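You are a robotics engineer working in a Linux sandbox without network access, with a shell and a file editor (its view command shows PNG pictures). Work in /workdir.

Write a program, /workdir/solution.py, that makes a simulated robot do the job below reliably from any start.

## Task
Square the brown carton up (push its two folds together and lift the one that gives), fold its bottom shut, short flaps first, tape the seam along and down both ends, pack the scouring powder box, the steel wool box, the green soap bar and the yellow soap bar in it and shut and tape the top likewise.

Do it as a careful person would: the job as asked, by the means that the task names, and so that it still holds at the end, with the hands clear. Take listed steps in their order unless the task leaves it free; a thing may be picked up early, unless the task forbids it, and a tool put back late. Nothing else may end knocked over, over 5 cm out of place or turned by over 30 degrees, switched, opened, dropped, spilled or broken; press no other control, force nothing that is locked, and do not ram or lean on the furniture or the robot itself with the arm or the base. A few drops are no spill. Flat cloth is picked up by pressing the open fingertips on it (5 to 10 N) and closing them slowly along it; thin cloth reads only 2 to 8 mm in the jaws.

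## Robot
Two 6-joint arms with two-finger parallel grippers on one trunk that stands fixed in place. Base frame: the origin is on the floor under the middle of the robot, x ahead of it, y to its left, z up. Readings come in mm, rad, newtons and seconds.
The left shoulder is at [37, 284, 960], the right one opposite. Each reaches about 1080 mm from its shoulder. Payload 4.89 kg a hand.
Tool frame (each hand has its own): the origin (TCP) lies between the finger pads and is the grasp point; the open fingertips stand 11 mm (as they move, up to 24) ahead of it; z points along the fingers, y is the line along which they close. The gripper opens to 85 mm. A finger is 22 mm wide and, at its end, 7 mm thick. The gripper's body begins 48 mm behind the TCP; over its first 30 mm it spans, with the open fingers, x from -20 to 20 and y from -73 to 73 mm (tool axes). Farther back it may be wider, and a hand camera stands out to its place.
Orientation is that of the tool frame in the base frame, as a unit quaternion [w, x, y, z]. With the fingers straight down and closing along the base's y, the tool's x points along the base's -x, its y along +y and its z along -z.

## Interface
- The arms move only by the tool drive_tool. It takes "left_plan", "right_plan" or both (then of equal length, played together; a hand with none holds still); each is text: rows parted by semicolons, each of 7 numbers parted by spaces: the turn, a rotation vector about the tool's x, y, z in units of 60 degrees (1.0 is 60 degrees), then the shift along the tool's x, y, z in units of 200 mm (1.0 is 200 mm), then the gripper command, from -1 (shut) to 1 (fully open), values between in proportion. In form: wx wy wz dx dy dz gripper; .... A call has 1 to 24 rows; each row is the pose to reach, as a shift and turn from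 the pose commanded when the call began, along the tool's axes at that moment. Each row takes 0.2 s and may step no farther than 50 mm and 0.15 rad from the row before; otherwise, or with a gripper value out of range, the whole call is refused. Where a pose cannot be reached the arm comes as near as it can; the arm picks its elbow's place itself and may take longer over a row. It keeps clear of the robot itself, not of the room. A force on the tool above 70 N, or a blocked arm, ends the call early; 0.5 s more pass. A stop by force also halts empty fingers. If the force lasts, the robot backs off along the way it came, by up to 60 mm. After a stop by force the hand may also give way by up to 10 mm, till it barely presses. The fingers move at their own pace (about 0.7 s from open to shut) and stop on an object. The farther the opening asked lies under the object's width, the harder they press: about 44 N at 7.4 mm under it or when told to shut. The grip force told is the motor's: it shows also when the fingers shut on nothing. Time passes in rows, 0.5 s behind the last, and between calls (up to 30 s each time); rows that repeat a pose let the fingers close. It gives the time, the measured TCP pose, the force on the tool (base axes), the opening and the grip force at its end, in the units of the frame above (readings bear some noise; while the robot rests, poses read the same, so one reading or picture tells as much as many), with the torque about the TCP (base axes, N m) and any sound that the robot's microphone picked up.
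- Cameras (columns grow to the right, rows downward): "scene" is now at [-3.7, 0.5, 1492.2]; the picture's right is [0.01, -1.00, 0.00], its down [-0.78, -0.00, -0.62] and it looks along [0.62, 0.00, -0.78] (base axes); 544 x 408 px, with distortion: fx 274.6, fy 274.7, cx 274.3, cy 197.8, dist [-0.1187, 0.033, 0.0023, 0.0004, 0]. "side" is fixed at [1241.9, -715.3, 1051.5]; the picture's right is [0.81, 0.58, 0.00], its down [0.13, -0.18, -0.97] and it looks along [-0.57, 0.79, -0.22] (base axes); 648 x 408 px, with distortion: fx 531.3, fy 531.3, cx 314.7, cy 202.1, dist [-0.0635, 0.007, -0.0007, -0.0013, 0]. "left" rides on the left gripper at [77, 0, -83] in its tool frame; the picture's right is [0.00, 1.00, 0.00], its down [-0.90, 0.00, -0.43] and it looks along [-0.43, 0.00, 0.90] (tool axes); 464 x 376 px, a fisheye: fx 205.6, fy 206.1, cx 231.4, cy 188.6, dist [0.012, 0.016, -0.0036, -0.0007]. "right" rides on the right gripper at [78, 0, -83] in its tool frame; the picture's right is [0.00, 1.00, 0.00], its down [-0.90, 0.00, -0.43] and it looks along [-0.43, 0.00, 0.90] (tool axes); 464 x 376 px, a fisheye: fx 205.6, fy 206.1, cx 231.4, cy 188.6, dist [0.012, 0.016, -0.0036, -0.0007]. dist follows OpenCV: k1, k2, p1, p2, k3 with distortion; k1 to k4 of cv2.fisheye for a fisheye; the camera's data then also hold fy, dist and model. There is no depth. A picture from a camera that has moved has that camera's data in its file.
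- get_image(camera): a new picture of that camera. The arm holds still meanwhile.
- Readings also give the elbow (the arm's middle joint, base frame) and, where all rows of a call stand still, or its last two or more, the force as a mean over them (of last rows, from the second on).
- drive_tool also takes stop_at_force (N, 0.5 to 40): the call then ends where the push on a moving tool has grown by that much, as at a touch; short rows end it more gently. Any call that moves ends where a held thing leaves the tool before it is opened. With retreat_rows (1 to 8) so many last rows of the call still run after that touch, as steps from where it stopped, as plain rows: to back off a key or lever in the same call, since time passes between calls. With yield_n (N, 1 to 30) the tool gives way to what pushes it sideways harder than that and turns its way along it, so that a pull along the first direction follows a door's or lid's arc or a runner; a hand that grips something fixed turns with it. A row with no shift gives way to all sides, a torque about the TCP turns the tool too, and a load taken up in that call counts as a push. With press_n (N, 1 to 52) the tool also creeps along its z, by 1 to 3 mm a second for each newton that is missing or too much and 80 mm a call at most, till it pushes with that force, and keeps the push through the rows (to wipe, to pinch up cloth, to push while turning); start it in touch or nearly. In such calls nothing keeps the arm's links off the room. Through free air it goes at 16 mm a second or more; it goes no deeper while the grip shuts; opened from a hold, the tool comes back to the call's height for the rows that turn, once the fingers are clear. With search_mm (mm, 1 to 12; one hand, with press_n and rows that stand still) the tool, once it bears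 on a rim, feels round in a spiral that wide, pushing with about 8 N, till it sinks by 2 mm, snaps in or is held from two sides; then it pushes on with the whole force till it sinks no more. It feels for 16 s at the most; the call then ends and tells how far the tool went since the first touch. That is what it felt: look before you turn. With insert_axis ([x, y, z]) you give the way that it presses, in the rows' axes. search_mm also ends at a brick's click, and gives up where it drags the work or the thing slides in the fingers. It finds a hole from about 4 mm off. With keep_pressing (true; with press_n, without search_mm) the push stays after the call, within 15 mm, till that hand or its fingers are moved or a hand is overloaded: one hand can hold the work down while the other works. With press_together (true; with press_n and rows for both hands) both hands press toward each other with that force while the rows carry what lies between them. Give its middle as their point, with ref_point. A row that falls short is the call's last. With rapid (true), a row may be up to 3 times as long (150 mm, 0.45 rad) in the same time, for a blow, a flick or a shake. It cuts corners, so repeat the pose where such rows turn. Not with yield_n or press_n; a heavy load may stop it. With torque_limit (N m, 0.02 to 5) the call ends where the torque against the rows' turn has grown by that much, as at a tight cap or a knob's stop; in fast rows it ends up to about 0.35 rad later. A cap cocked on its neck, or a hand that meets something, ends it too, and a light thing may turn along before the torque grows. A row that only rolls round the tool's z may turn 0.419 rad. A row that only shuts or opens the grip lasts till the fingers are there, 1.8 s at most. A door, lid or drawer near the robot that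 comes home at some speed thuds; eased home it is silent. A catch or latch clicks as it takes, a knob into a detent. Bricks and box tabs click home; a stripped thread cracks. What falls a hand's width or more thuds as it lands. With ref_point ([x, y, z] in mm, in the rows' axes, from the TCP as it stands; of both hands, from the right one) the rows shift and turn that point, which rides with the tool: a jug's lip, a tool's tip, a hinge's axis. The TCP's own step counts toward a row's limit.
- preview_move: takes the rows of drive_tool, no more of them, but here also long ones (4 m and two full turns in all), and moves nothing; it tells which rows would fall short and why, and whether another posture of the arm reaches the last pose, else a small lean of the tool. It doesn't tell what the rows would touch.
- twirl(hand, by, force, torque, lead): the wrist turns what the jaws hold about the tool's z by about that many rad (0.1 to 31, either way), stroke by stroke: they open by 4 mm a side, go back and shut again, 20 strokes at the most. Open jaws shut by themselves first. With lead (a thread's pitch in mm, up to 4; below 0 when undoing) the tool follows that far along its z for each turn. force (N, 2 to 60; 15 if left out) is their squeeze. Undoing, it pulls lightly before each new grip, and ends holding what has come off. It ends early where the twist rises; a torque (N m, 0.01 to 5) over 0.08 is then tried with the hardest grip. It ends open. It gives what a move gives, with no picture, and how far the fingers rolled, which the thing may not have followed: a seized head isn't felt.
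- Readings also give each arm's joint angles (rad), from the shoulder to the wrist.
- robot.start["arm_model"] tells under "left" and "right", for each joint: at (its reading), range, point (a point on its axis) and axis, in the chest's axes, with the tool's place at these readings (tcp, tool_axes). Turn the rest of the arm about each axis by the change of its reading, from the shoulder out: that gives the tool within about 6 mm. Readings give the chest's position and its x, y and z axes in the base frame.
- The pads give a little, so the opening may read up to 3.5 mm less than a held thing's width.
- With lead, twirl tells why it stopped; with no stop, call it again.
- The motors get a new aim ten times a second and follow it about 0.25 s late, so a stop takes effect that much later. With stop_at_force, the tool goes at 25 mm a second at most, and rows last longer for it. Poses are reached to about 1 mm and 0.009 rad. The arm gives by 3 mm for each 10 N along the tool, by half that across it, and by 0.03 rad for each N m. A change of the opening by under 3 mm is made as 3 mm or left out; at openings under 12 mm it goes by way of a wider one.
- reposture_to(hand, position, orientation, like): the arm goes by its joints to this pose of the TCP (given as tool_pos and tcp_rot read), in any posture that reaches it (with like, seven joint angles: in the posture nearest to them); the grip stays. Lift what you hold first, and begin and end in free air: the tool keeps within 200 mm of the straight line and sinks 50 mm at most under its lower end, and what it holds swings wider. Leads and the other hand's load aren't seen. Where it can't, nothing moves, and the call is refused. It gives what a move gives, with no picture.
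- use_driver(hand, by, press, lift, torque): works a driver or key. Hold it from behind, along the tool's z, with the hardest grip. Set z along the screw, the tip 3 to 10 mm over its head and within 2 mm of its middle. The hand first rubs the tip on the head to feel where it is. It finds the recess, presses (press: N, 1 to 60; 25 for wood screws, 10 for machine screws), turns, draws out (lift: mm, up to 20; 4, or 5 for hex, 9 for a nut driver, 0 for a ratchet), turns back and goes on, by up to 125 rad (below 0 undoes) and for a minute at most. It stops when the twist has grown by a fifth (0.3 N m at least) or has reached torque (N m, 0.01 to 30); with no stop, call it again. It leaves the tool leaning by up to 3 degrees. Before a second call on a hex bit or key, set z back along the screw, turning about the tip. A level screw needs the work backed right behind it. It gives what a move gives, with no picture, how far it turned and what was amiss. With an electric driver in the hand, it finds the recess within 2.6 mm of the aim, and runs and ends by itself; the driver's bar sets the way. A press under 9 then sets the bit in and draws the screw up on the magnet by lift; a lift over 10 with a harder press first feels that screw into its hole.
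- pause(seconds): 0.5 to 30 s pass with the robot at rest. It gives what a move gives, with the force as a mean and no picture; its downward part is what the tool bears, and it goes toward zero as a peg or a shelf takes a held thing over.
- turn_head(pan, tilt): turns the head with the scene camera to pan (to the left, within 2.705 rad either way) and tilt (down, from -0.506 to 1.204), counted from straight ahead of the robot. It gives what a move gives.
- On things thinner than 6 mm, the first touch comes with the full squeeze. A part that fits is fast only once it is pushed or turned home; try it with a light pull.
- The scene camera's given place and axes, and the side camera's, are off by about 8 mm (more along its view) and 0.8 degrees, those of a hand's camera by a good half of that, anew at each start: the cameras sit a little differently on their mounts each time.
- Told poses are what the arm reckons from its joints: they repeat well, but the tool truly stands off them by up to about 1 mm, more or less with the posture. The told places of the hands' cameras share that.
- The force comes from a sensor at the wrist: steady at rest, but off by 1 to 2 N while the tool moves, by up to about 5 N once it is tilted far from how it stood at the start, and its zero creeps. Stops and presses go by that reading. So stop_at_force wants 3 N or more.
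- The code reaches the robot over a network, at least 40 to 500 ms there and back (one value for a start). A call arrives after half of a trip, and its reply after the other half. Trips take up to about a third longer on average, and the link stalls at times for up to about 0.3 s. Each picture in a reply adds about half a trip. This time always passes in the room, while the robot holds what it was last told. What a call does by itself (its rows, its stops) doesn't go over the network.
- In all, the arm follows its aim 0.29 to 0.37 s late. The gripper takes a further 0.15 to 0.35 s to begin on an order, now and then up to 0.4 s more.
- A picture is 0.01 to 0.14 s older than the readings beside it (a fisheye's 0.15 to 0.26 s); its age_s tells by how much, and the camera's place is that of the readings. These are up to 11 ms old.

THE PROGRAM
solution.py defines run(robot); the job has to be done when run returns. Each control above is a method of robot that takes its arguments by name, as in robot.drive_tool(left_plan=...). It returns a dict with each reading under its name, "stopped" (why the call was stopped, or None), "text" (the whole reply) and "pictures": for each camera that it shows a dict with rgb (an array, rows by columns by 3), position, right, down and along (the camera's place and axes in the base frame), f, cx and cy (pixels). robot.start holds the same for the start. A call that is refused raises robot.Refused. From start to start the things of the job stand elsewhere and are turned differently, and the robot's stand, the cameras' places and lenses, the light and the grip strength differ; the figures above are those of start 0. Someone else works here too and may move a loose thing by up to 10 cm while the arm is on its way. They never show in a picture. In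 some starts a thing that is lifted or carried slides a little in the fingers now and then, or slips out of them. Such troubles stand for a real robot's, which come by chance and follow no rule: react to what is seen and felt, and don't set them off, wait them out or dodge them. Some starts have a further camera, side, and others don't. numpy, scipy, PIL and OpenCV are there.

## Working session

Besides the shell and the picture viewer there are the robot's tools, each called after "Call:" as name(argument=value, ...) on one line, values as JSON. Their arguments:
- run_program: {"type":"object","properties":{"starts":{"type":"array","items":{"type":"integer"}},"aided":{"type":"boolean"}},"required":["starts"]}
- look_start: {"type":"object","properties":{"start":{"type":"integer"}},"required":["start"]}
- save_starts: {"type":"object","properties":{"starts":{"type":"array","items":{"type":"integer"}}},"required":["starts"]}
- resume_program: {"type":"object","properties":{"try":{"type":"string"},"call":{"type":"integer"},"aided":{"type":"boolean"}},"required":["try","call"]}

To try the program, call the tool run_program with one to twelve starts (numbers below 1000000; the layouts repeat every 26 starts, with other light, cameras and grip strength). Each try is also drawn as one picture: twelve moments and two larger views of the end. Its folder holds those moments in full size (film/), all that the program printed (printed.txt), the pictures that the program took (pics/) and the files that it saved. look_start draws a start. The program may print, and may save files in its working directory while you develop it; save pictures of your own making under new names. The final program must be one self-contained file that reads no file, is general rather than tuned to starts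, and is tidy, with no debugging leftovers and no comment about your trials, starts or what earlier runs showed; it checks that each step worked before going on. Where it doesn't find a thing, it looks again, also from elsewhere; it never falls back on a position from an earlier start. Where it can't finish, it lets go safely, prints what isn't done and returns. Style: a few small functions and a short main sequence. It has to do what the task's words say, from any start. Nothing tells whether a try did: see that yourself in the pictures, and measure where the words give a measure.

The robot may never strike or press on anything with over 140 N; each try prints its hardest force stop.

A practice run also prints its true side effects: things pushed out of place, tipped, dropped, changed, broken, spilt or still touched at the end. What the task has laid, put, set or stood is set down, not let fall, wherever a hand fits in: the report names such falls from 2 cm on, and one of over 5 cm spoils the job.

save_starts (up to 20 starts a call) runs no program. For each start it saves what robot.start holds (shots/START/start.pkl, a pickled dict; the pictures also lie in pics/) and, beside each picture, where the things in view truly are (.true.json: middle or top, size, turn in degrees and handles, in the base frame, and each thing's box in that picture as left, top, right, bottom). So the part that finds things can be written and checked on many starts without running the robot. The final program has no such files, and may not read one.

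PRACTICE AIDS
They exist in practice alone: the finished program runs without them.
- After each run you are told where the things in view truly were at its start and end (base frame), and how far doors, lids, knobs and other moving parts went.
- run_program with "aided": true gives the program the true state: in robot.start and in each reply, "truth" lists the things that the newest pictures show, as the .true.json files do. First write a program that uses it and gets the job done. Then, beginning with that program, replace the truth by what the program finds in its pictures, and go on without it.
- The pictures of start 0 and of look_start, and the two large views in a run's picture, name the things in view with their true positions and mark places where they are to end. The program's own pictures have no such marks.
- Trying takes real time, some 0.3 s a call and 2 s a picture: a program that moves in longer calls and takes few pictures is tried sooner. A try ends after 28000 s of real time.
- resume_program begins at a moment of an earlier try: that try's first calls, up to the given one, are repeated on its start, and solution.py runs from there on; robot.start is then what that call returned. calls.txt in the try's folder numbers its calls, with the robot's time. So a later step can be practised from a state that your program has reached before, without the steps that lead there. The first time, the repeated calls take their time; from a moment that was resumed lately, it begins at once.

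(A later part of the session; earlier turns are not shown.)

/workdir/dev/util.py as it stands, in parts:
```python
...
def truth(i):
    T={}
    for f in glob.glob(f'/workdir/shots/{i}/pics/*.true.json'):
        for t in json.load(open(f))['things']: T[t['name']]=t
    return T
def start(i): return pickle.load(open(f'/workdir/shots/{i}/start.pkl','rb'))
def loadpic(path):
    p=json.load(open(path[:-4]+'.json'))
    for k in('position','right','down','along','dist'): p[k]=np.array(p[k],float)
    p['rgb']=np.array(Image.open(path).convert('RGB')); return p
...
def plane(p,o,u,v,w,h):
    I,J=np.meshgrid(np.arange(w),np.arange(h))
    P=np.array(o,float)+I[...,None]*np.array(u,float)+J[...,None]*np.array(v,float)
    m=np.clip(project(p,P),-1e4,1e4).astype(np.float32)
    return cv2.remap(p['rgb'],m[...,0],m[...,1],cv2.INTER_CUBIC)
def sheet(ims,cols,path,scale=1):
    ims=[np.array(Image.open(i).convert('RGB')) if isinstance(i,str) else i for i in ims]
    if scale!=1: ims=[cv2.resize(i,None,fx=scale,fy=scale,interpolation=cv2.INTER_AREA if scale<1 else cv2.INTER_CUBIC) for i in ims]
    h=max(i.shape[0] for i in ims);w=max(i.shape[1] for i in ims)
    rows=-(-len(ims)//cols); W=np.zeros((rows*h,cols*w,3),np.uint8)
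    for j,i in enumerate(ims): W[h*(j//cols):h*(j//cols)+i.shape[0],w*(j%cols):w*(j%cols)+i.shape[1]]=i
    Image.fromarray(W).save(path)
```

View /workdir/tmp/a.png

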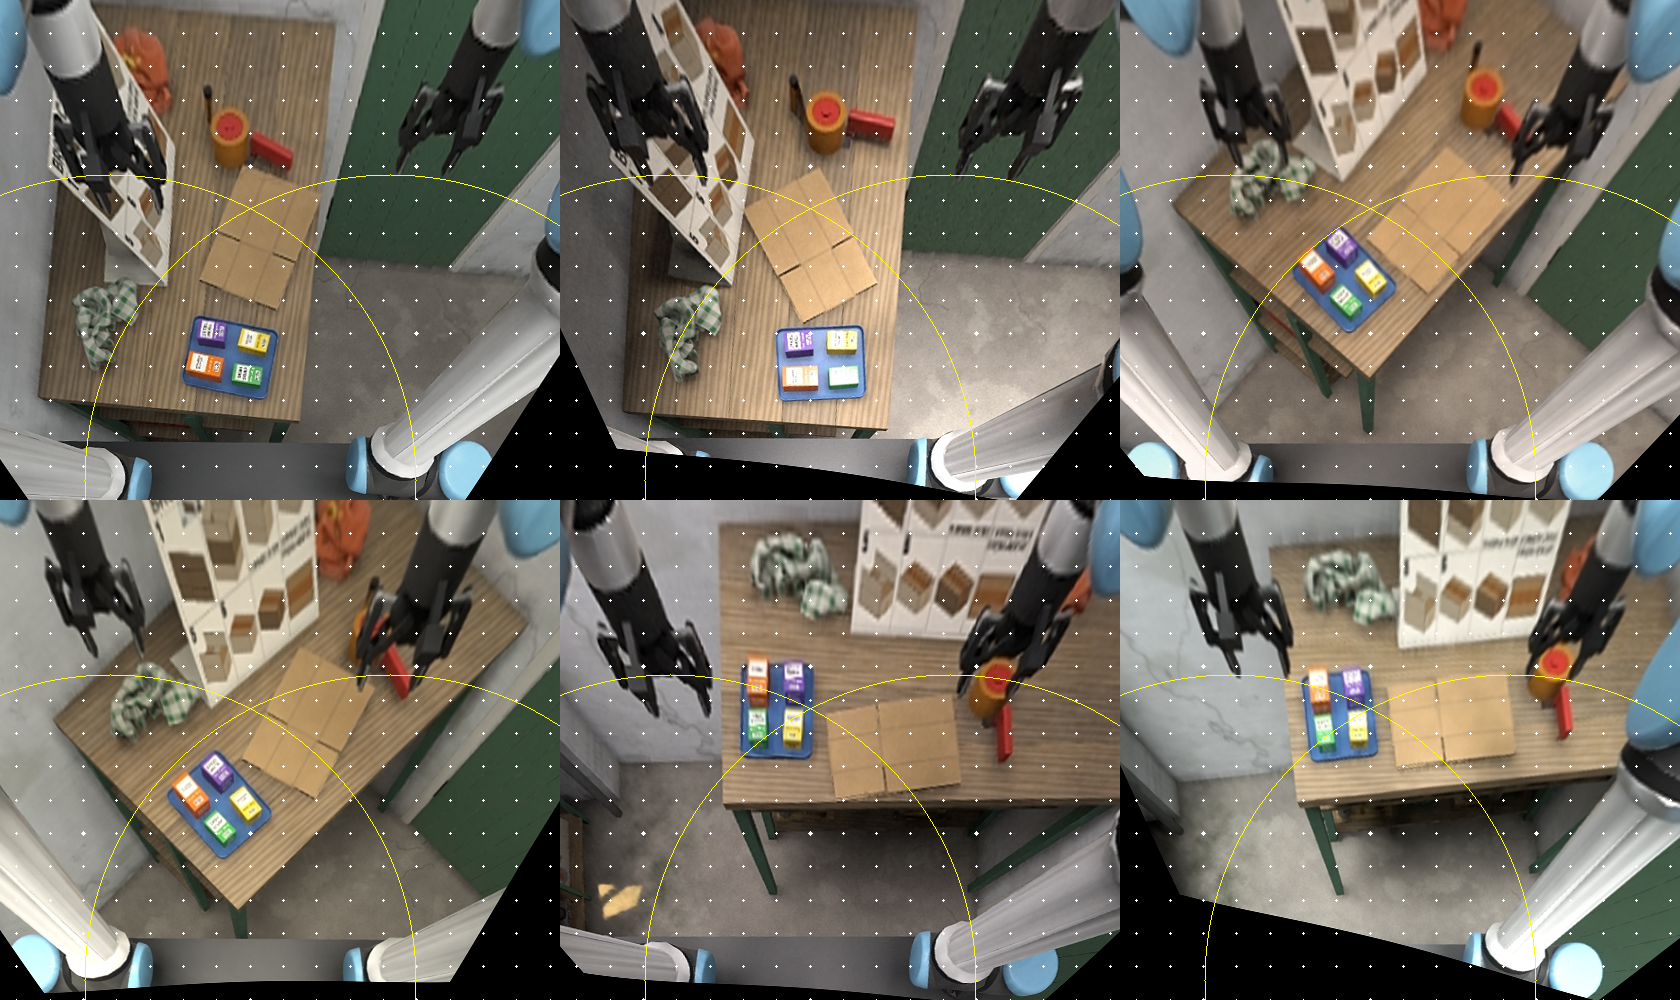

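```bash
cd /workdir; cat > dev/lib0.py <<'E'
import time
import numpy as np
import cv2
from scipy.spatial.transform import Rotation

UP = np.array([0.0, 0.0, 1.0])
np.set_printoptions(precision=2, suppress=True, linewidth=200)

def unit(v):
    v = np.asarray(v, float)
    return v / np.linalg.norm(v)

def pose(p, z, x=None, y=None):
    z = unit(z)
    if x is None:
        x = np.cross(y, z)
    y = unit(np.cross(z, x))
    T = np.eye(4)
    T[:3, 0], T[:3, 1], T[:3, 2], T[:3, 3] = np.cross(y, z), y, z, p
    return T

def shift(*v):
    T = np.eye(4)
    T[:3, 3] = v if len(v) == 3 else v[0]
    return T

def turn(axis, degrees, about=(0, 0, 0)):
    T = np.eye(4)
    T[:3, :3] = Rotation.from_rotvec(unit(axis) * np.radians(degrees)).as_matrix()
    T[:3, 3] = about - T[:3, :3] @ np.asarray(about, float)
    return T

inv = np.linalg.inv
X, Y, Z = np.eye(3)

def at(T, *p):
    p = np.asarray(p if len(p) == 3 else p[0], float)
    return p @ T[:3, :3].T + T[:3, 3]

def rotvec(R):
    return Rotation.from_matrix(R[:3, :3]).as_rotvec()

def between(A, B, s):
    T = np.eye(4)
    T[:3, :3] = A[:3, :3] @ Rotation.from_rotvec(s * rotvec(A[:3, :3].T @ B[:3, :3])).as_matrix()
    T[:3, 3] = A[:3, 3] + s * (B[:3, 3] - A[:3, 3])
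    return T

def gap(A, B):
    return np.linalg.norm(A[:3, 3] - B[:3, 3]), np.linalg.norm(rotvec(A[:3, :3].T @ B[:3, :3]))

def ik(side, T, flip=1):
    m = np.array([1, -1 if side == 'left' else 1, 1])
    x, z = T[:3, 0] * m, T[:3, 2] * m
    w = T[:3, 3] * m - 242 * z - (60, -420, 960)
    rho = np.hypot(w[0], w[1])
    if rho < 140: return None
    q1 = np.arctan2(w[1], w[0]) - np.arcsin(134 / rho)
    e, n = np.array([np.cos(q1), np.sin(q1), 0]), np.array([-np.sin(q1), np.cos(q1), 0])
    a = flip * unit(np.cross(z, n))
    q6 = flip * np.arccos(np.clip(z @ n, -1, 1))
    q7 = np.arctan2(np.cross(-a, x) @ z, -a @ x)
    p = w - 100 * a
    r, h = p @ e, p[2]
    c = (r * r + h * h - 425 ** 2 - 392 ** 2) / (2 * 425 * 392)
    if abs(c) > 1: return None
    q4 = np.arccos(c)
    q2 = np.arctan2(r, h) - np.arctan2(392 * np.sin(q4), 425 + 392 * c)
    q5 = (q2 + q4 - np.arctan2(-a[2], a @ e) + 1.33) % (2 * np.pi) - 1.33
    return np.array([q1, q2, 0, q4, q5, q6, q7])

CAM = pose((77.5, 0, -83), (-0.43, 0, 0.9), x=(0, 1, 0))

class Bot:
    def __init__(self, robot):
        self.robot = robot
        self.reply = robot.start
        self.aim = {s: self.measured(s) for s in ('left', 'right')}
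        self.grip = {s: (0 if self.reply[s + '_gripper_force'] > 5 else min(85, self.reply[s + '_gripper_width'])) for s in ('left', 'right')}
        self.T = {}
        self.note(robot.start)
        self.t0 = time.time()

    def note(self, r):
        if 'left_tool_pos' in r: self.reply = r
        for t in r.get('truth') or []:
            self.T[t['name']] = t
        return r

    def measured(self, s):
        T = shift(self.reply[s + '_tool_pos'])
        T[:3, :3] = Rotation.from_quat(self.reply[s + '_tcp_rot'], scalar_first=True).as_matrix()
        return T

    def force(self, s):
        return np.array(self.reply[s + '_wrist_force'])

    def look(self, cam):
        r = self.note(self.robot.get_image(camera=cam))
        return r['pictures'][cam]

    def send(self, rows, **opts):
        plans = {}
        for s, lst in rows.items():
            B = inv(self.aim[s])
            plans[s + '_plan'] = '; '.join(' '.join('%.5f' % v for v in (*(rotvec(B @ T) / np.radians(60)), *((B @ T)[:3, 3] / 200), np.clip(g / 42.5 - 1, -1, 1))) for T, g in lst)
        r = self.note(self.robot.drive_tool(**plans, **opts))
        msg = 't=%.1f n=%d' % (r['time'], len(lst))
        for s, lst in rows.items():
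            self.aim[s], self.grip[s] = lst[-1]
            M = self.measured(s)
            msg += ' | %s p%s err%s %.3f F%s w%.1f' % (s[0], M[:3, 3].round(0), (M[:3, 3] - self.aim[s][:3, 3]).round(1), gap(M, self.aim[s])[1], self.force(s), r[s + '_gripper_width'])
            if r['stopped'] or opts.get('press_n') or opts.get('yield_n'):
                self.aim[s] = M
        extra = {k: v for k, v in r.items() if k not in self.robot.start and k not in ('truth',)}
        print(msg, r['stopped'] or '', extra or '')
        return r

    def move(self, left=None, right=None, gl=None, gr=None, step=45, ang=0.14, hold=0, **opts):
        paths = {}
        for s, p, g in (('left', left, gl), ('right', right, gr)):
            if p is None and g is None: continue
            p = [self.aim[s]] if p is None else [p] if isinstance(p, np.ndarray) and p.ndim == 2 else list(p)
            paths[s] = [self.aim[s]] + p
        grip = {'left': self.grip['left'] if gl is None else gl, 'right': self.grip['right'] if gr is None else gr}
        n = max(map(len, paths.values()))
        for s in paths: paths[s] += [paths[s][-1]] * (n - len(paths[s]))
        rows = {s: [] for s in paths}
        for i in range(n - 1):
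            k = max(1, int(np.ceil(max(max(gap(p[i], p[i + 1])[0] / step, gap(p[i], p[i + 1])[1] / ang) for p in paths.values()) - 1e-6)))
            for s, p in paths.items():
                rows[s] += [(between(p[i], p[i + 1], (j + 1) / k), grip[s]) for j in range(k)]
        for s in rows: rows[s] += [rows[s][-1]] * hold
        n = len(rows[s])
        for i in range(0, n, 24):
            r = self.send({s: v[i:i + 24] for s, v in rows.items()}, **opts)
            if r['stopped']: break
        return r

    def go(self, s, path=None, g=None, **opts):
        return self.move(**{s: path, 'g' + s[0]: g}, **opts)

def cam_pose(eye, target, x):
    """Tool pose with the hand camera at eye looking at target; x: rough tool x."""
    z = unit(np.asarray(target, float) - eye)
    return pose(eye, z, y=-np.asarray(x, float)) @ inv(CAM)
E
cat > dev/e1.py <<'E'

def run(robot):
    b = Bot(robot)
    print(type(robot.start.get('truth')), b.T.keys())
    for s in ('left','right'): print(ik(s,b.aim[s]), robot.start[s+'_joint angles'])
    g = np.array(b.T['red tape gun']['centre'])
    head = g + (110, -20, 0)
    views = [(g + (0,0,230), g, (-1,0,0)),
             (head + (0,0,170), head, (-1,0,0)),
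             (head + (-40,-130,130), head, (0,-1,-0.2)),
             (head + (-40,130,130), head, (0,1,-0.2)),
             ]
    for k,(e,t,x) in enumerate(views):
        T = cam_pose(e,t,x)
        print(T[:3,3], T[:3,2], ik('right',T))
        if ik('right',T) is None: continue
        t0=time.time()
        r = b.go('right',[shift(0,0,60)@b.aim['right'],shift(0,0,60)@T,T])
        print('real',time.time()-t0, list(r['pictures']))
        if k==0: print(r['text'], r.keys())
        t0=time.time()
        r=robot.get_image(camera='right')
        print('real',time.time()-t0)
        if k==0: print(r['text'], r.keys(), r.get('truth'))
E
cat dev/lib0.py dev/e1.py > solution.py
```

```text
(no output)
```

Call:
run_program(starts=[10], aided=true)

```text
start 10: the program ran to its end; ended at 13 s after 5 calls; force stops 0; side effects: none; picture: runs/003_start10/film.png
truly, at the start (base frame, mm): brown carton middle [706.0, -158.0, 749.0], turned -83.0 degrees; scouring powder box middle [884.0, 152.0, 770.0], turned -92.0 degrees; brown carton inside top [662.0, -164.0, 826.0], turned -83.0 degrees; steel wool box middle [882.0, 52.0, 769.0], turned -88.0 degrees; green soap bar middle [760.0, 154.0, 766.0], turned -89.0 degrees; yellow soap bar middle [758.0, 54.0, 766.0], turned -94.0 degrees; brown carton back bottom flap middle [636.0, -318.0, 758.0], turned to 0.0 degrees (shut 90.0, open 0.0); brown carton right bottom flap middle [644.0, -352.0, 752.0], turned to -0.0 degrees (shut 90.0, open 0.0); brown carton back wall middle [724.0, -307.0, 758.0], turned to 178.0 degrees (shut 90.0, open 0.0); brown carton front bottom flap middle [618.0, -169.0, 749.0], turned to 0.0 degrees (shut 90.0, open 0.0); brown carton left bottom flap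 middle [618.0, -134.0, 755.0], turned to 0.0 degrees (shut 90.0, open 0.0); brown carton back top flap middle [813.0, -296.0, 758.0], turned to 0.0 degrees (shut 90.0, open 0.0); brown carton left wall middle [702.0, -123.0, 755.0], turned to 2.0 degrees (shut 90.0, open 0.0); red tape gun middle [817.0, -515.0, 776.0], turned 3.0 degrees; brown carton left top flap middle [786.0, -113.0, 755.0], turned to 0.0 degrees (shut 90.0, open 0.0)
truly, at the end (base frame, mm): brown carton middle [706.0, -158.0, 749.0], turned -83.0 degrees; scouring powder box middle [884.0, 152.0, 770.0], turned -92.0 degrees; brown carton inside top [662.0, -164.0, 826.0], turned -83.0 degrees; steel wool box middle [882.0, 52.0, 769.0], turned -88.0 degrees; green soap bar middle [760.0, 154.0, 766.0], turned -89.0 degrees; yellow soap bar middle [758.0, 54.0, 766.0], turned -94.0 degrees; red tape gun middle [817.0, -515.0, 776.0], turned 3.0 degrees; brown carton right top flap middle [813.0, -332.0, 752.0], turned to -0.0 degrees (shut 90.0, open 0.0); brown carton back top flap middle [813.0, -296.0, 758.0], turned to 0.0 degrees (shut 90.0, open 0.0); carton leaflet middle [1130.0, -326.0, 880.0], turned -94.0 degrees; brown carton back wall middle [724.0, -307.0, 758.0], turned to 178.0 degrees (shut 90.0, open 0.0); brown carton right bottom flap middle [644.0, -352.0, 752.0], turned to -0.0 degrees (shut 90.0, open 0.0); orange t-shirt middle [1154.0, -706.0, 775.0], its own corners (two of the hem, then the upper outer ends) [[1123.0, -723.0, 752.0], [1151.0, -727.0, 749.0], [1216.0, -794.0, 748.0], [1131.0, -610.0, 749.0]], the middle of its top edge [1199.0, -693.0, 750.0], 22% lying open; brown carton back bottom flap middle [636.0, -318.0, 758.0], turned to 0.0 degrees (shut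 90.0, open 0.0); brown carton left top flap middle [786.0, -113.0, 755.0], turned to 0.0 degrees (shut 90.0, open 0.0); brown carton left wall middle [702.0, -123.0, 755.0], turned to 2.0 degrees (shut 90.0, open 0.0)
truly, parts that move: brown carton back bottom flap turns from 90 (shut) to 0 (open) degrees: 0 at the start, 0 to 0 on the way, 0 at the end; brown carton right bottom flap turns from 90 (shut) to 0 (open) degrees: -0 at the start, -0 to -0 on the way, -0 at the end; brown carton back wall turns from 90 (shut) to 0 (open) degrees: 178 at the start, 178 to 178 on the way, 178 at the end; brown carton front bottom flap turns from 90 (shut) to 0 (open) degrees: 0 at the start, 0 to 0 on the way, 0 at the end; brown carton left bottom flap turns from 90 (shut) to 0 (open) degrees: 0 at the start, 0 to 0 on the way, 0 at the end; brown carton back top flap turns from 90 (shut) to 0 (open) degrees: 0 at the start, 0 to 0 on the way, 0 at the end; brown carton left wall turns from 90 (shut) to 0 (open) degrees: 2 at the start, 2 to 2 on the way, 2 at the end; brown carton left top flap turns from 90 (shut) to 0 (open) degrees: 0 at the start, 0 to 0 on the way, 0 at the end
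<class 'list'> dict_keys(['brown carton', 'scouring powder box', 'brown carton inside', 'steel wool box', 'green soap bar', 'yellow soap bar', 'brown carton back bottom flap', 'brown carton right bottom flap', 'brown carton back wall', 'brown carton front bottom flap', 'brown carton left bottom flap', 'brown carton back top flap', 'brown carton left wall', 'red tape gun', 'brown carton left top flap'])
[ 0.11 -0.03  0.    1.85  1.82  1.57  0.11] [0.113, -0.03, 0.0, 1.845, 1.815, 1.569, 0.115]
[-0.09  0.12  0.    1.8   1.92  1.57 -0.09] [-0.091, 0.117, 0.0, 1.801, 1.918, 1.571, -0.089]
[ 851.15 -515.    897.7 ] [-0.43  0.   -0.9 ] None
[ 961.15 -535.    837.7 ] [-0.43  0.   -0.9 ] None
[ 905.34 -565.54  854.36] [ 0.25  0.31 -0.92] [-0.44  0.93  0.    1.02  2.06  1.17 -1.98]
t=4.1 n=16 | r p[ 906. -566.  855.] err[ 0.2 -0.1  0.7] 0.006 F[ 0.  -0.1  0.6] w85.1  {"right joints allow a turn about the tool's z of": [4.887, -1.047]}
real 2.4492897987365723 []
real 0.7017173767089844
[ 905.34 -504.46  854.36] [ 0.25 -0.31 -0.92] [-0.18  0.89  0.    1.16  2.37  1.84  1.34]
t=10.6 n=24 | r p[ 905. -504.  914.] err[-0.3  0.3 -0.1] 0.005 F[ 0.   0.5 -1.6] w85.1  {"right joints allow a turn about the tool's z of": [1.571, -4.363]}
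t=12.1 n=2 | r p[ 905. -504.  855.] err[-0.1  0.3  0.8] 0.003 F[ 0.1  0.5 -0.9] w85.1  {"right joints allow a turn about the tool's z of": [1.571, -4.363]}
real 4.631072282791138 []
real 0.6077969074249268
```

```bash
cd /workdir; ls -R runs/003_start10 | head -40; cat runs/003_start10/calls.txt | cut -c1-200; python3 - <<'E'
import sys; sys.path.insert(0,'/workdir/dev')
from util import *
sheet(sorted(glob.glob('runs/003_start10/pics/00[1-9]*right.png')),2,'tmp/a.png',1.8)
E
```

```text
runs/003_start10:
calls.txt
film
film.png
pics
printed.txt
solution.py

runs/003_start10/film:
00_0s.png
01_0s.png
02_0s.png
03_11s.png
04_11s.png
05_11s.png
06_11s.png
07_11s.png
08_11s.png
09_13s.png
10_13s.png
11_13s.png

runs/003_start10/pics:
000_left.json
000_left.png
000_right.json
000_right.png
000_scene.json
000_scene.png
000_side.json
000_side.png
002_right.json
002_right.png
006_right.json
006_right.png
1 4.1 s drive_tool
2 4.5 s get_image
3 10.6 s drive_tool
4 12.1 s drive_tool
5 12.5 s get_image
```

View /workdir/tmp/a.png

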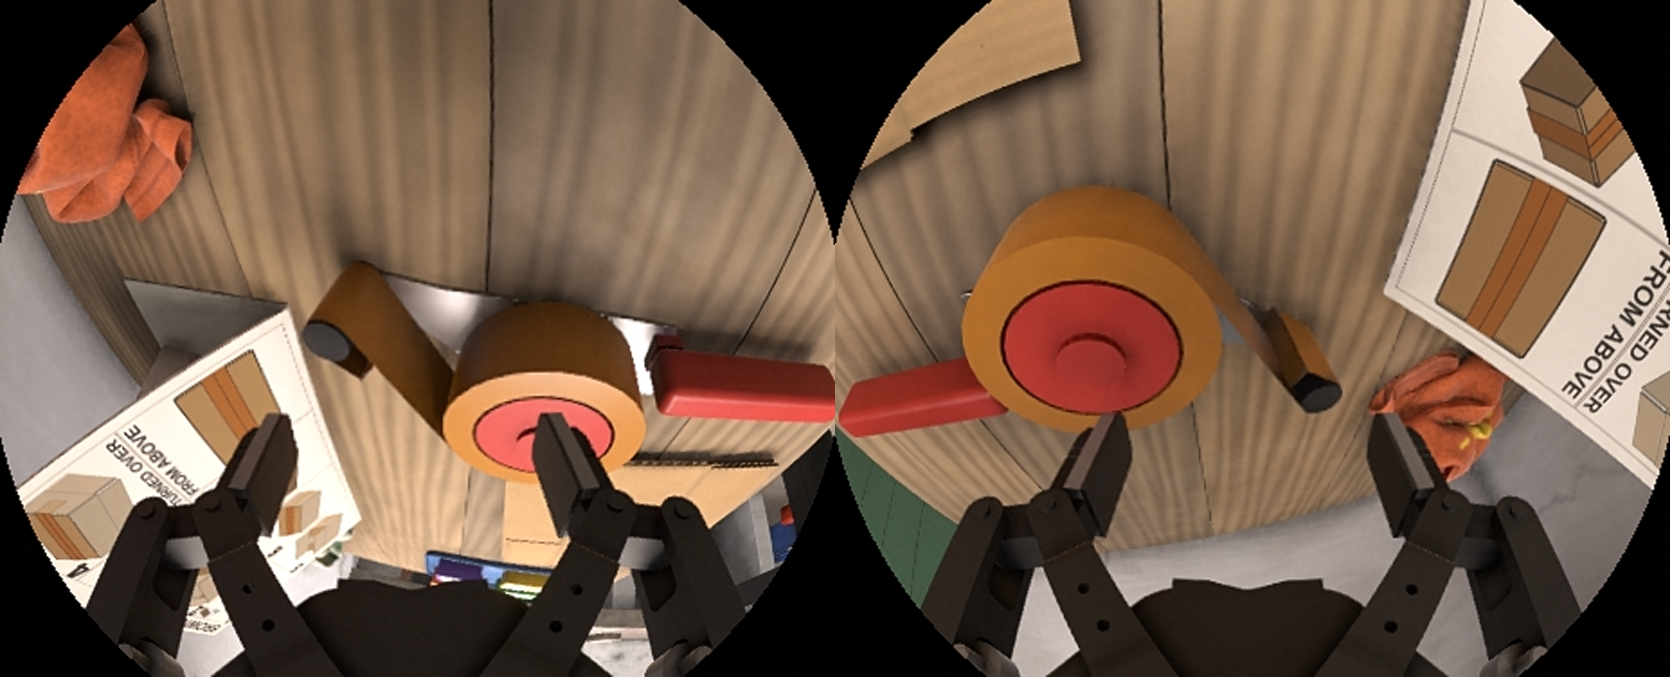

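```bash
cd /workdir; python3 - <<'E'
import sys; sys.path.insert(0,'/workdir/dev')
from util import *
a=loadpic('runs/003_start10/pics/002_right.png')['rgb'][130:250,155:275]
b=loadpic('runs/003_start10/pics/006_right.png')['rgb'][130:250,185:305]
sheet([a,b],2,'tmp/a.png',6)
E
cat > dev/e1.py <<'E'

def run(robot):
    b = Bot(robot)
    g = np.array(b.T['red tape gun']['centre'])
    head = g + (135, -40, 0)
    def view(T):
        if ik('right',T) is None: print('no'); return
        b.go('right',[shift(0,0,40)@b.aim['right'],shift(0,0,40)@T,T]); b.look('right')
    view(cam_pose(g+(20,0,220),g+(20,0,0),(0,1,0)))
    view(cam_pose(head+(0,0,150),head,(0,1,0)))
    view(pose(head+(-10,10,50),(0.2,-0.45,-1),x=(0,1,0)))
    view(pose(head+(0,-5,50),(0,-0.2,-1),x=(0.8,1,0)))
    robot.get_image(camera='side')
E
cat dev/lib0.py dev/e1.py > solution.py
```

```text
(no output)
```

View /workdir/tmp/a.png

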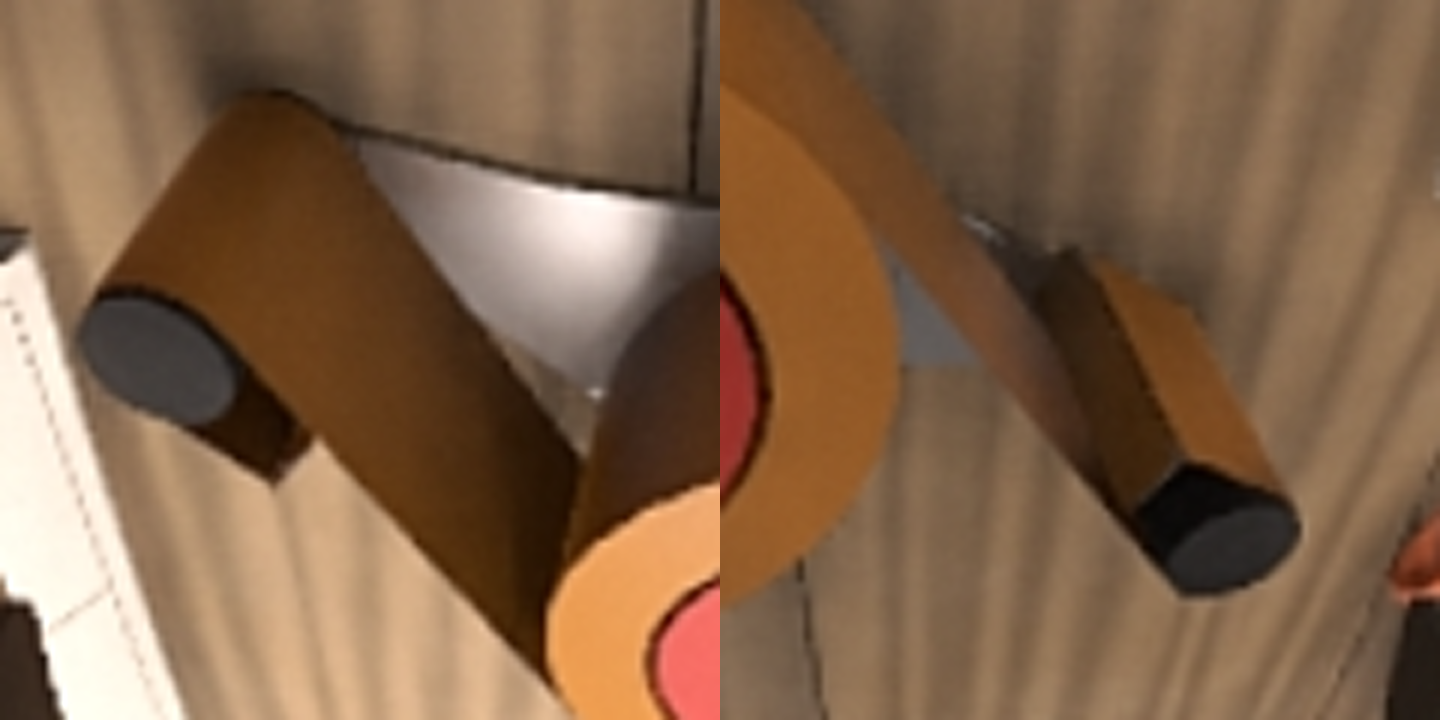

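Call:
run_program(starts=[10], aided=true)

```text
start 10: the program ran to its end; ended at 12 s after 7 calls; force stops 0; side effects: none; picture: runs/004_start10/film.png
truly, at the start (base frame, mm): brown carton middle [706.0, -158.0, 749.0], turned -83.0 degrees; scouring powder box middle [884.0, 152.0, 770.0], turned -92.0 degrees; brown carton inside top [662.0, -164.0, 826.0], turned -83.0 degrees; steel wool box middle [882.0, 52.0, 769.0], turned -88.0 degrees; green soap bar middle [760.0, 154.0, 766.0], turned -89.0 degrees; yellow soap bar middle [758.0, 54.0, 766.0], turned -94.0 degrees; brown carton back bottom flap middle [636.0, -318.0, 758.0], turned to 0.0 degrees (shut 90.0, open 0.0); brown carton right bottom flap middle [644.0, -352.0, 752.0], turned to -0.0 degrees (shut 90.0, open 0.0); brown carton back wall middle [724.0, -307.0, 758.0], turned to 178.0 degrees (shut 90.0, open 0.0); brown carton front bottom flap middle [618.0, -169.0, 749.0], turned to 0.0 degrees (shut 90.0, open 0.0); brown carton left bottom flap middle [618.0, -134.0, 755.0], turned to 0.0 degrees (shut 90.0, open 0.0); brown carton back top flap middle [813.0, -296.0, 758.0], turned to 0.0 degrees (shut 90.0, open 0.0); brown carton left wall middle [702.0, -123.0, 755.0], turned to 2.0 degrees (shut 90.0, open 0.0); red tape gun middle [817.0, -515.0, 776.0], turned 3.0 degrees; brown carton left top flap middle [786.0, -113.0, 755.0], turned to 0.0 degrees (shut 90.0, open 0.0)
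truly, at the end (base frame, mm): brown carton middle [706.0, -158.0, 749.0], turned -83.0 degrees; scouring powder box middle [884.0, 152.0, 770.0], turned -92.0 degrees; brown carton inside top [662.0, -164.0, 826.0], turned -83.0 degrees; steel wool box middle [882.0, 52.0, 769.0], turned -88.0 degrees; green soap bar middle [760.0, 154.0, 766.0], turned -89.0 degrees; yellow soap bar middle [758.0, 54.0, 766.0], turned -94.0 degrees; red tape gun middle [817.0, -515.0, 776.0], turned 3.0 degrees; orange t-shirt middle [1154.0, -706.0, 775.0], its own corners (two of the hem, then the upper outer ends) [[1123.0, -723.0, 752.0], [1151.0, -727.0, 749.0], [1216.0, -794.0, 748.0], [1131.0, -610.0, 749.0]], the middle of its top edge [1199.0, -693.0, 750.0], 22% lying open; brown carton right top flap middle [813.0, -332.0, 752.0], turned to -0.0 degrees (shut 90.0, open 0.0); carton leaflet middle [1130.0, -326.0, 880.0], turned -94.0 degrees; brown carton back top flap middle [813.0, -296.0, 758.0], turned to 0.0 degrees (shut 90.0, open 0.0); brown carton right wall middle [729.0, -342.0, 752.0], turned to 2.0 degrees (shut 90.0, open 0.0); brown carton back wall middle [724.0, -307.0, 758.0], turned to 178.0 degrees (shut 90.0, open 0.0); brown carton right bottom flap middle [644.0, -352.0, 752.0], turned to -0.0 degrees (shut 90.0, open 0.0); brown carton back bottom flap middle [636.0, -318.0, 758.0], turned to 0.0 degrees (shut 90.0, open 0.0)
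truly, parts that move: brown carton back bottom flap turns from 90 (shut) to 0 (open) degrees: 0 at the start, 0 to 0 on the way, 0 at the end; brown carton right bottom flap turns from 90 (shut) to 0 (open) degrees: -0 at the start, -0 to -0 on the way, -0 at the end; brown carton back wall turns from 90 (shut) to 0 (open) degrees: 178 at the start, 178 to 178 on the way, 178 at the end; brown carton front bottom flap turns from 90 (shut) to 0 (open) degrees: 0 at the start, 0 to 0 on the way, 0 at the end; brown carton left bottom flap turns from 90 (shut) to 0 (open) degrees: 0 at the start, 0 to 0 on the way, 0 at the end; brown carton back top flap turns from 90 (shut) to 0 (open) degrees: 0 at the start, 0 to 0 on the way, 0 at the end; brown carton left wall turns from 90 (shut) to 0 (open) degrees: 2 at the start, 2 to 2 on the way, 2 at the end; brown carton left top flap turns from 90 (shut) to 0 (open) degrees: 0 at the start, 0 to 0 on the way, 0 at the end
t=3.7 n=14 | r p[ 837. -549.  888.] err[ 0.1 -0.2  0.5] 0.002 F[-0.4 -0.2  0.8] w85.1  {"right joints allow a turn about the tool's z of": [1.92, -4.014]}
no
t=7.4 n=9 | r p[ 942. -544.  826.] err[0.1 0.5 0.4] 0.004 F[ 0.1  0.5 -1.1] w85.1  {"right joints allow a turn about the tool's z of": [1.571, -4.363]}
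t=10.6 n=7 | r p[ 952. -560.  826.] err[ 0.4 -0.4 -0.5] 0.002 F[ 0.1  0.2 -0.7] w85.1  {"right joints allow a turn about the tool's z of": [1.047, -5.061]}
```

```bash
cd /workdir; python3 - <<'E'
import sys; sys.path.insert(0,'/workdir/dev')
from util import *
fs=sorted(glob.glob('runs/004_start10/pics/00[1-9]*right.png'))
ps=[loadpic(f) for f in fs]
# gun frame: origin centre, yaw 3
c,s=np.cos(np.radians(3)),np.sin(np.radians(3))
ex,ey=np.array([c,s,0]),np.array([-s,c,0])
o=np.array([817,-515,0.])
def g(p,z,x0,y0,res,w,h):
    im=plane(p,o+ex*x0+ey*y0+(0,0,z),ex*res,-ey*res,w,h).copy()
    for x in range(-200,220,10):
        for y in range(-120,120,10):
            cv2.circle(im,(int(round((x-x0)/res)),int(round((y0-y)/res))),2 if x%50==0 and y%50==0 else 0,(0,255,255),-1)
    return im
sheet([g(ps[0],801,-180,100,.45,800,440),g(ps[0],750,-180,100,.45,800,440),g(ps[1],801,60,0,.15,800,600),g(ps[2],801,60,0,.15,800,600)],2,'tmp/a.png')
for p in ps: print((p['position']-o)@ex,(p['position']-o)@ey,p['position'][2])
E
```

```text
19.625899474046502 -1.9297849192650895 996.6
119.86085210760253 68.72114763331177 871.5
185.6279691338048 20.51309521401357 896.5
```

View /workdir/tmp/a.png

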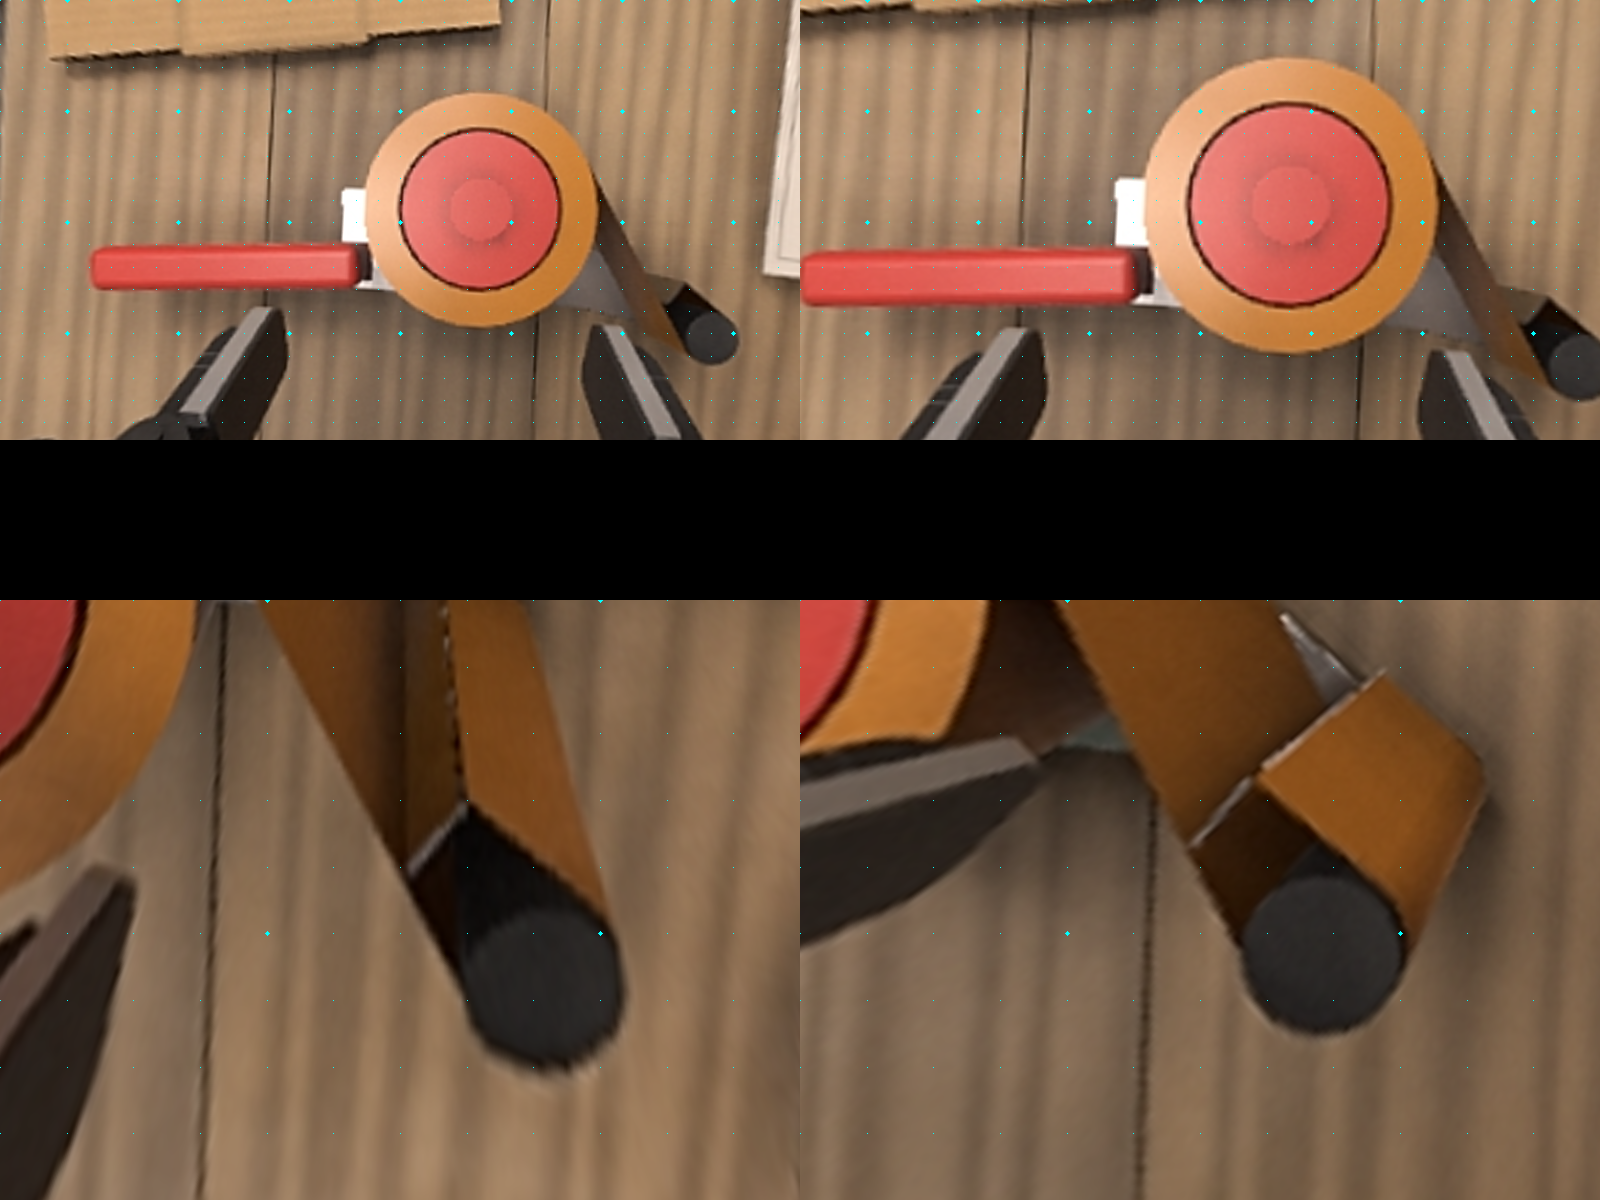

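```bash
cd /workdir
sed -i "s/if k not in self.robot.start and k not in ('truth',)/if k not in self.robot.start and k not in ('truth',) and 'joints allow' not in k/" dev/lib0.py
cat >> dev/lib0.py <<'E'

def state(b, cams=('side',)):
    b.T = {}
    for c in cams: b.look(c)
    out = []
    for n, t in sorted(b.T.items()):
        if 'now' in t: out.append('%s=%.0f' % (''.join(w[:2] for w in n.split()[2:4]), t['now']))
        elif n in ('brown carton', 'red tape gun'): out.append('%s %s y%s t%s' % (n[-6:], t['centre'], t['yaw'], t['tilt']))
    print('   STATE', ' '.join(out))
E
cat > dev/e2.py <<'E'

def run(robot):
    b = Bot(robot)
    c = b.T['brown carton']
    F = shift(c['centre'][0], c['centre'][1], c['foot_top_z'][0]) @ turn(Z, c['yaw'])
    s45 = np.sqrt(.5)
    # left: open 60, tips 18 ahead
    L = F @ pose((-119, 0, 1), (1, 0, -1), x=(1, 0, 1)) @ shift(11, 0, -18)
    def R(x, z, tilt, w, ahead):
        t = np.radians(tilt)
        return F @ pose((x, 0, z), (-np.sin(t), 0, -np.cos(t)), x=(0, -1, 0)) @ shift(0, w / 2, -ahead)
    print(R(275, 5, 40, 40, 21))
    b.move(left=shift(0,0,80)@L, right=R(275, 85, 40, 40, 21), gl=60, gr=40)
    b.move(left=shift(0,0,12)@L, right=R(275, 17, 40, 40, 21))
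    b.move(left=shift(0,0,-10)@L, stop_at_force=4, step=2)
    print('left touch', at(inv(F) @ b.aim['left'], -11, 0, 18))
    b.move(left=shift(0,0,1.5)@b.aim['left'])
    b.move(right=R(275, -5, 40, 40, 21), stop_at_force=4, step=2)
    p = at(inv(F) @ b.aim['right'], 0, -20, 21); print('right touch', p)
    dz = p[2] - 4.5
    b.move(right=R(275, 5.5+dz, 40, 40, 21))
    b.move(right=R(240, 5.5+dz, 40, 40, 21), stop_at_force=5, step=2)
    p = at(inv(F) @ b.aim['right'], 0, -20, 21); print('right push', p)
    state(b, ('side', 'right', 'left'))
E
cat dev/lib0.py dev/e2.py > solution.py
```

```text
(no output)
```

Call:
run_program(starts=[10], aided=true)

```text
start 10: the program ran to its end; ended at 19 s after 10 calls; force stops 0; side effects: carton left is still touched; picture: runs/005_start10/film.png
truly, at the start (base frame, mm): brown carton middle [706.0, -158.0, 749.0], turned -83.0 degrees; scouring powder box middle [884.0, 152.0, 770.0], turned -92.0 degrees; brown carton inside top [662.0, -164.0, 826.0], turned -83.0 degrees; steel wool box middle [882.0, 52.0, 769.0], turned -88.0 degrees; green soap bar middle [760.0, 154.0, 766.0], turned -89.0 degrees; yellow soap bar middle [758.0, 54.0, 766.0], turned -94.0 degrees; brown carton back bottom flap middle [636.0, -318.0, 758.0], turned to 0.0 degrees (shut 90.0, open 0.0); brown carton right bottom flap middle [644.0, -352.0, 752.0], turned to -0.0 degrees (shut 90.0, open 0.0); brown carton back wall middle [724.0, -307.0, 758.0], turned to 178.0 degrees (shut 90.0, open 0.0); brown carton front bottom flap middle [618.0, -169.0, 749.0], turned to 0.0 degrees (shut 90.0, open 0.0); brown carton left bottom flap middle [618.0, -134.0, 755.0], turned to 0.0 degrees (shut 90.0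, open 0.0); brown carton back top flap middle [813.0, -296.0, 758.0], turned to 0.0 degrees (shut 90.0, open 0.0); brown carton left wall middle [702.0, -123.0, 755.0], turned to 2.0 degrees (shut 90.0, open 0.0); red tape gun middle [817.0, -515.0, 776.0], turned 3.0 degrees; brown carton left top flap middle [786.0, -113.0, 755.0], turned to 0.0 degrees (shut 90.0, open 0.0)
truly, at the end (base frame, mm): brown carton middle [706.0, -152.0, 749.0], turned -83.0 degrees; scouring powder box middle [884.0, 152.0, 770.0], turned -92.0 degrees; brown carton inside top [662.0, -158.0, 826.0], turned -83.0 degrees; steel wool box middle [882.0, 52.0, 769.0], turned -88.0 degrees; green soap bar middle [760.0, 154.0, 766.0], turned -89.0 degrees; yellow soap bar middle [758.0, 54.0, 766.0], turned -94.0 degrees; brown carton right wall middle [728.0, -336.0, 752.0], turned to 2.0 degrees (shut 90.0, open 0.0); brown carton left wall middle [702.0, -117.0, 755.0], turned to 2.0 degrees (shut 90.0, open 0.0); brown carton back wall middle [724.0, -301.0, 758.0], turned to 178.0 degrees (shut 90.0, open 0.0); brown carton right bottom flap middle [644.0, -346.0, 752.0], turned to -0.0 degrees (shut 90.0, open 0.0); brown carton right top flap middle [812.0, -326.0, 752.0], turned to -0.0 degrees (shut 90.0, open 0.0); brown carton left bottom flap middle [617.0, -128.0, 755.0], turned to 0.0 degrees (shut 90.0, open 0.0); brown carton left top flap middle [786.0, -107.0, 755.0], turned to 0.0 degrees (shut 90.0, open 0.0); brown carton back bottom flap middle [636.0, -312.0, 758.0], turned to 0.0 degrees (shut 90.0, open 0.0); brown carton back top flap middle [812.0, -290.0, 758.0], turned to 0.0 degrees (shut 90.0, open 0.0); red tape gun middle [817.0, -515.0, 776.0], turned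 3.0 degrees
truly, parts that move: brown carton back bottom flap turns from 90 (shut) to 0 (open) degrees: 0 at the start, 0 to 0 on the way, 0 at the end; brown carton right bottom flap turns from 90 (shut) to 0 (open) degrees: -0 at the start, -0 to -0 on the way, -0 at the end; brown carton back wall turns from 90 (shut) to 0 (open) degrees: 178 at the start, 178 to 178 on the way, 178 at the end; brown carton front bottom flap turns from 90 (shut) to 0 (open) degrees: 0 at the start, 0 to 0 on the way, 0 at the end; brown carton left bottom flap turns from 90 (shut) to 0 (open) degrees: 0 at the start, 0 to 0 on the way, 0 at the end; brown carton back top flap turns from 90 (shut) to 0 (open) degrees: 0 at the start, 0 to 0 on the way, 0 at the end; brown carton left wall turns from 90 (shut) to 0 (open) degrees: 2 at the start, 2 to 2 on the way, 2 at the end; brown carton left top flap turns from 90 (shut) to 0 (open) degrees: 0 at the start, 0 to 0 on the way, 0 at the end
[[  -0.99   -0.09   -0.08  739.29]
 [  -0.12    0.76    0.64 -429.14]
 [   0.      0.64   -0.77  780.94]
 [   0.      0.      0.      1.  ]]
t=3.7 n=14 | l p[691. -35. 848.] err[ 0.1 -0.4 -0.7] 0.004 F[ 3.   1.8 -1. ] w60.3 | r p[ 739. -430.  860.] err[-0.2 -0.4 -0.4] 0.003 F[-0.5 -0.6  0.5] w40.0  
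t=5.2 n=2 | l p[691. -35. 780.] err[-0.1 -0.  -0.4] 0.003 F[ 2.9  1.4 -1.1] w60.3 | r p[ 739. -429.  793.] err[ 0.   0.1 -0. ] 0.003 F[-0.5 -0.6  1.2] w40.0  
t=7.8 n=11 | l p[691. -35. 768.] err[ 0.1 -0.3  9.6] 0.001 F[ 2.3  1.1 -0.1] w60.3 stopped in row 8 (left hand): the force on the tool changed by as much as was asked; the commanded pose now lies on the row's line, as far along as the tool got {'stopped in row 8 (left hand)': "the force on the tool changed by as much as was asked; the commanded pose now lies on the row's line, as far along as the tool got"}
left touch [-118.64    0.06    0.6 ]
t=9.1 n=1 | l p[691. -35. 769.] err[-0.1  0.2 -0.5] 0.003 F[ 2.   1.4 -0.9] w60.3  
t=11.7 n=11 | r p[ 740. -429.  781.] err[ 0.2  0.3 10.2] 0.003 F[-0.7 -0.2  1.4] w40.0 stopped in row 8 (right hand): the force on the tool changed by as much as was asked; the commanded pose now lies on the row's line, as far along as the tool got {'stopped in row 8 (right hand)': "the force on the tool changed by as much as was asked; the commanded pose now lies on the row's line, as far along as the tool got"}
right touch [274.77   0.28   5.16]
t=13.0 n=1 | r p[ 740. -429.  782.] err[ 0.2  0.3 -0.1] 0.002 F[-0.5 -0.2  1.1] w40.0  
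t=16.7 n=18 | r p[ 736. -409.  782.] err[  1.5 -14.2   0.4] 0.002 F[-0.7 -0.7  1.3] w40.0 stopped in row 14 (right hand): the force on the tool changed by as much as was asked; the commanded pose now lies on the row's line, as far along as the tool got {'stopped in row 14 (right hand)': "the force on the tool changed by as much as was asked; the commanded pose now lies on the row's line, as far along as the tool got"}
right push [254.3   -0.23   6.56]
   STATE carton [706.0, -152.0, 749.0] y-83.0 t0 babo=0 bato=0 bawa=178 frbo=0 lebo=0 leto=0 lewa=2 ribo=-0 rito=-0 riwa=2 pe gun [817.0, -515.0, 776.0] y3.0 t0
```

```bash
cd /workdir; sed -i "s/and 'joints allow' not in k/and 'joints allow' not in k and not k.startswith('stopped')/; s/print(msg, r\['stopped'\] or '', extra or '')/print(msg, (r['stopped'] or '').replace('the force on the tool changed by as much as was asked; the commanded pose now lies on the row\\\\'s line, as far along as the tool got','touch'), extra or '')/" dev/lib0.py; grep -n "print(msg" dev/lib0.py
cat > dev/e2.py <<'E'

def run(robot):
    b = Bot(robot)
    state(b, ('side','right'))
    F = shift(706, -152, 747) @ turn(Z, -83)
    def R(x, z, tilt, w, ahead):
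        t = np.radians(tilt)
        return F @ pose((x, 0, z), (-np.sin(t), 0, -np.cos(t)), x=(0, -1, 0)) @ shift(0, w / 2, -ahead)
    def arc(th):
        t = np.radians(th)
        u, n = np.array([np.cos(t), np.sin(t)]), np.array([np.sin(t), -np.cos(t)])
        r = np.interp(th, [2, 10, 20, 35, 60], [146, 145, 142, 135, 130])
        p = np.array([110, 2]) + r * u + np.interp(th, [2, 20], [1, 2]) * n
        return R(p[0], p[1], 40, 40, 21)
    last = 2
    for th in (2, 6, 12, 20, 35, 60, 90):
        b.move(right=[arc(t) for t in np.linspace(last, th, 5)[1:]], hold=2)
        last = th
        print('   left F', b.force('left'))
        state(b)
    b.move(right=[arc(t) for t in np.linspace(90, 30, 7)[1:]], hold=2)
    state(b)
    robot.pause(seconds=5)
    state(b)
E
cat dev/lib0.py dev/e2.py > solution.py
```

```text
116:        print(msg, (r['stopped'] or '').replace('the force on the tool changed by as much as was asked; the commanded pose now lies on the row\'s line, as far along as the tool got','touch'), extra or '')
```

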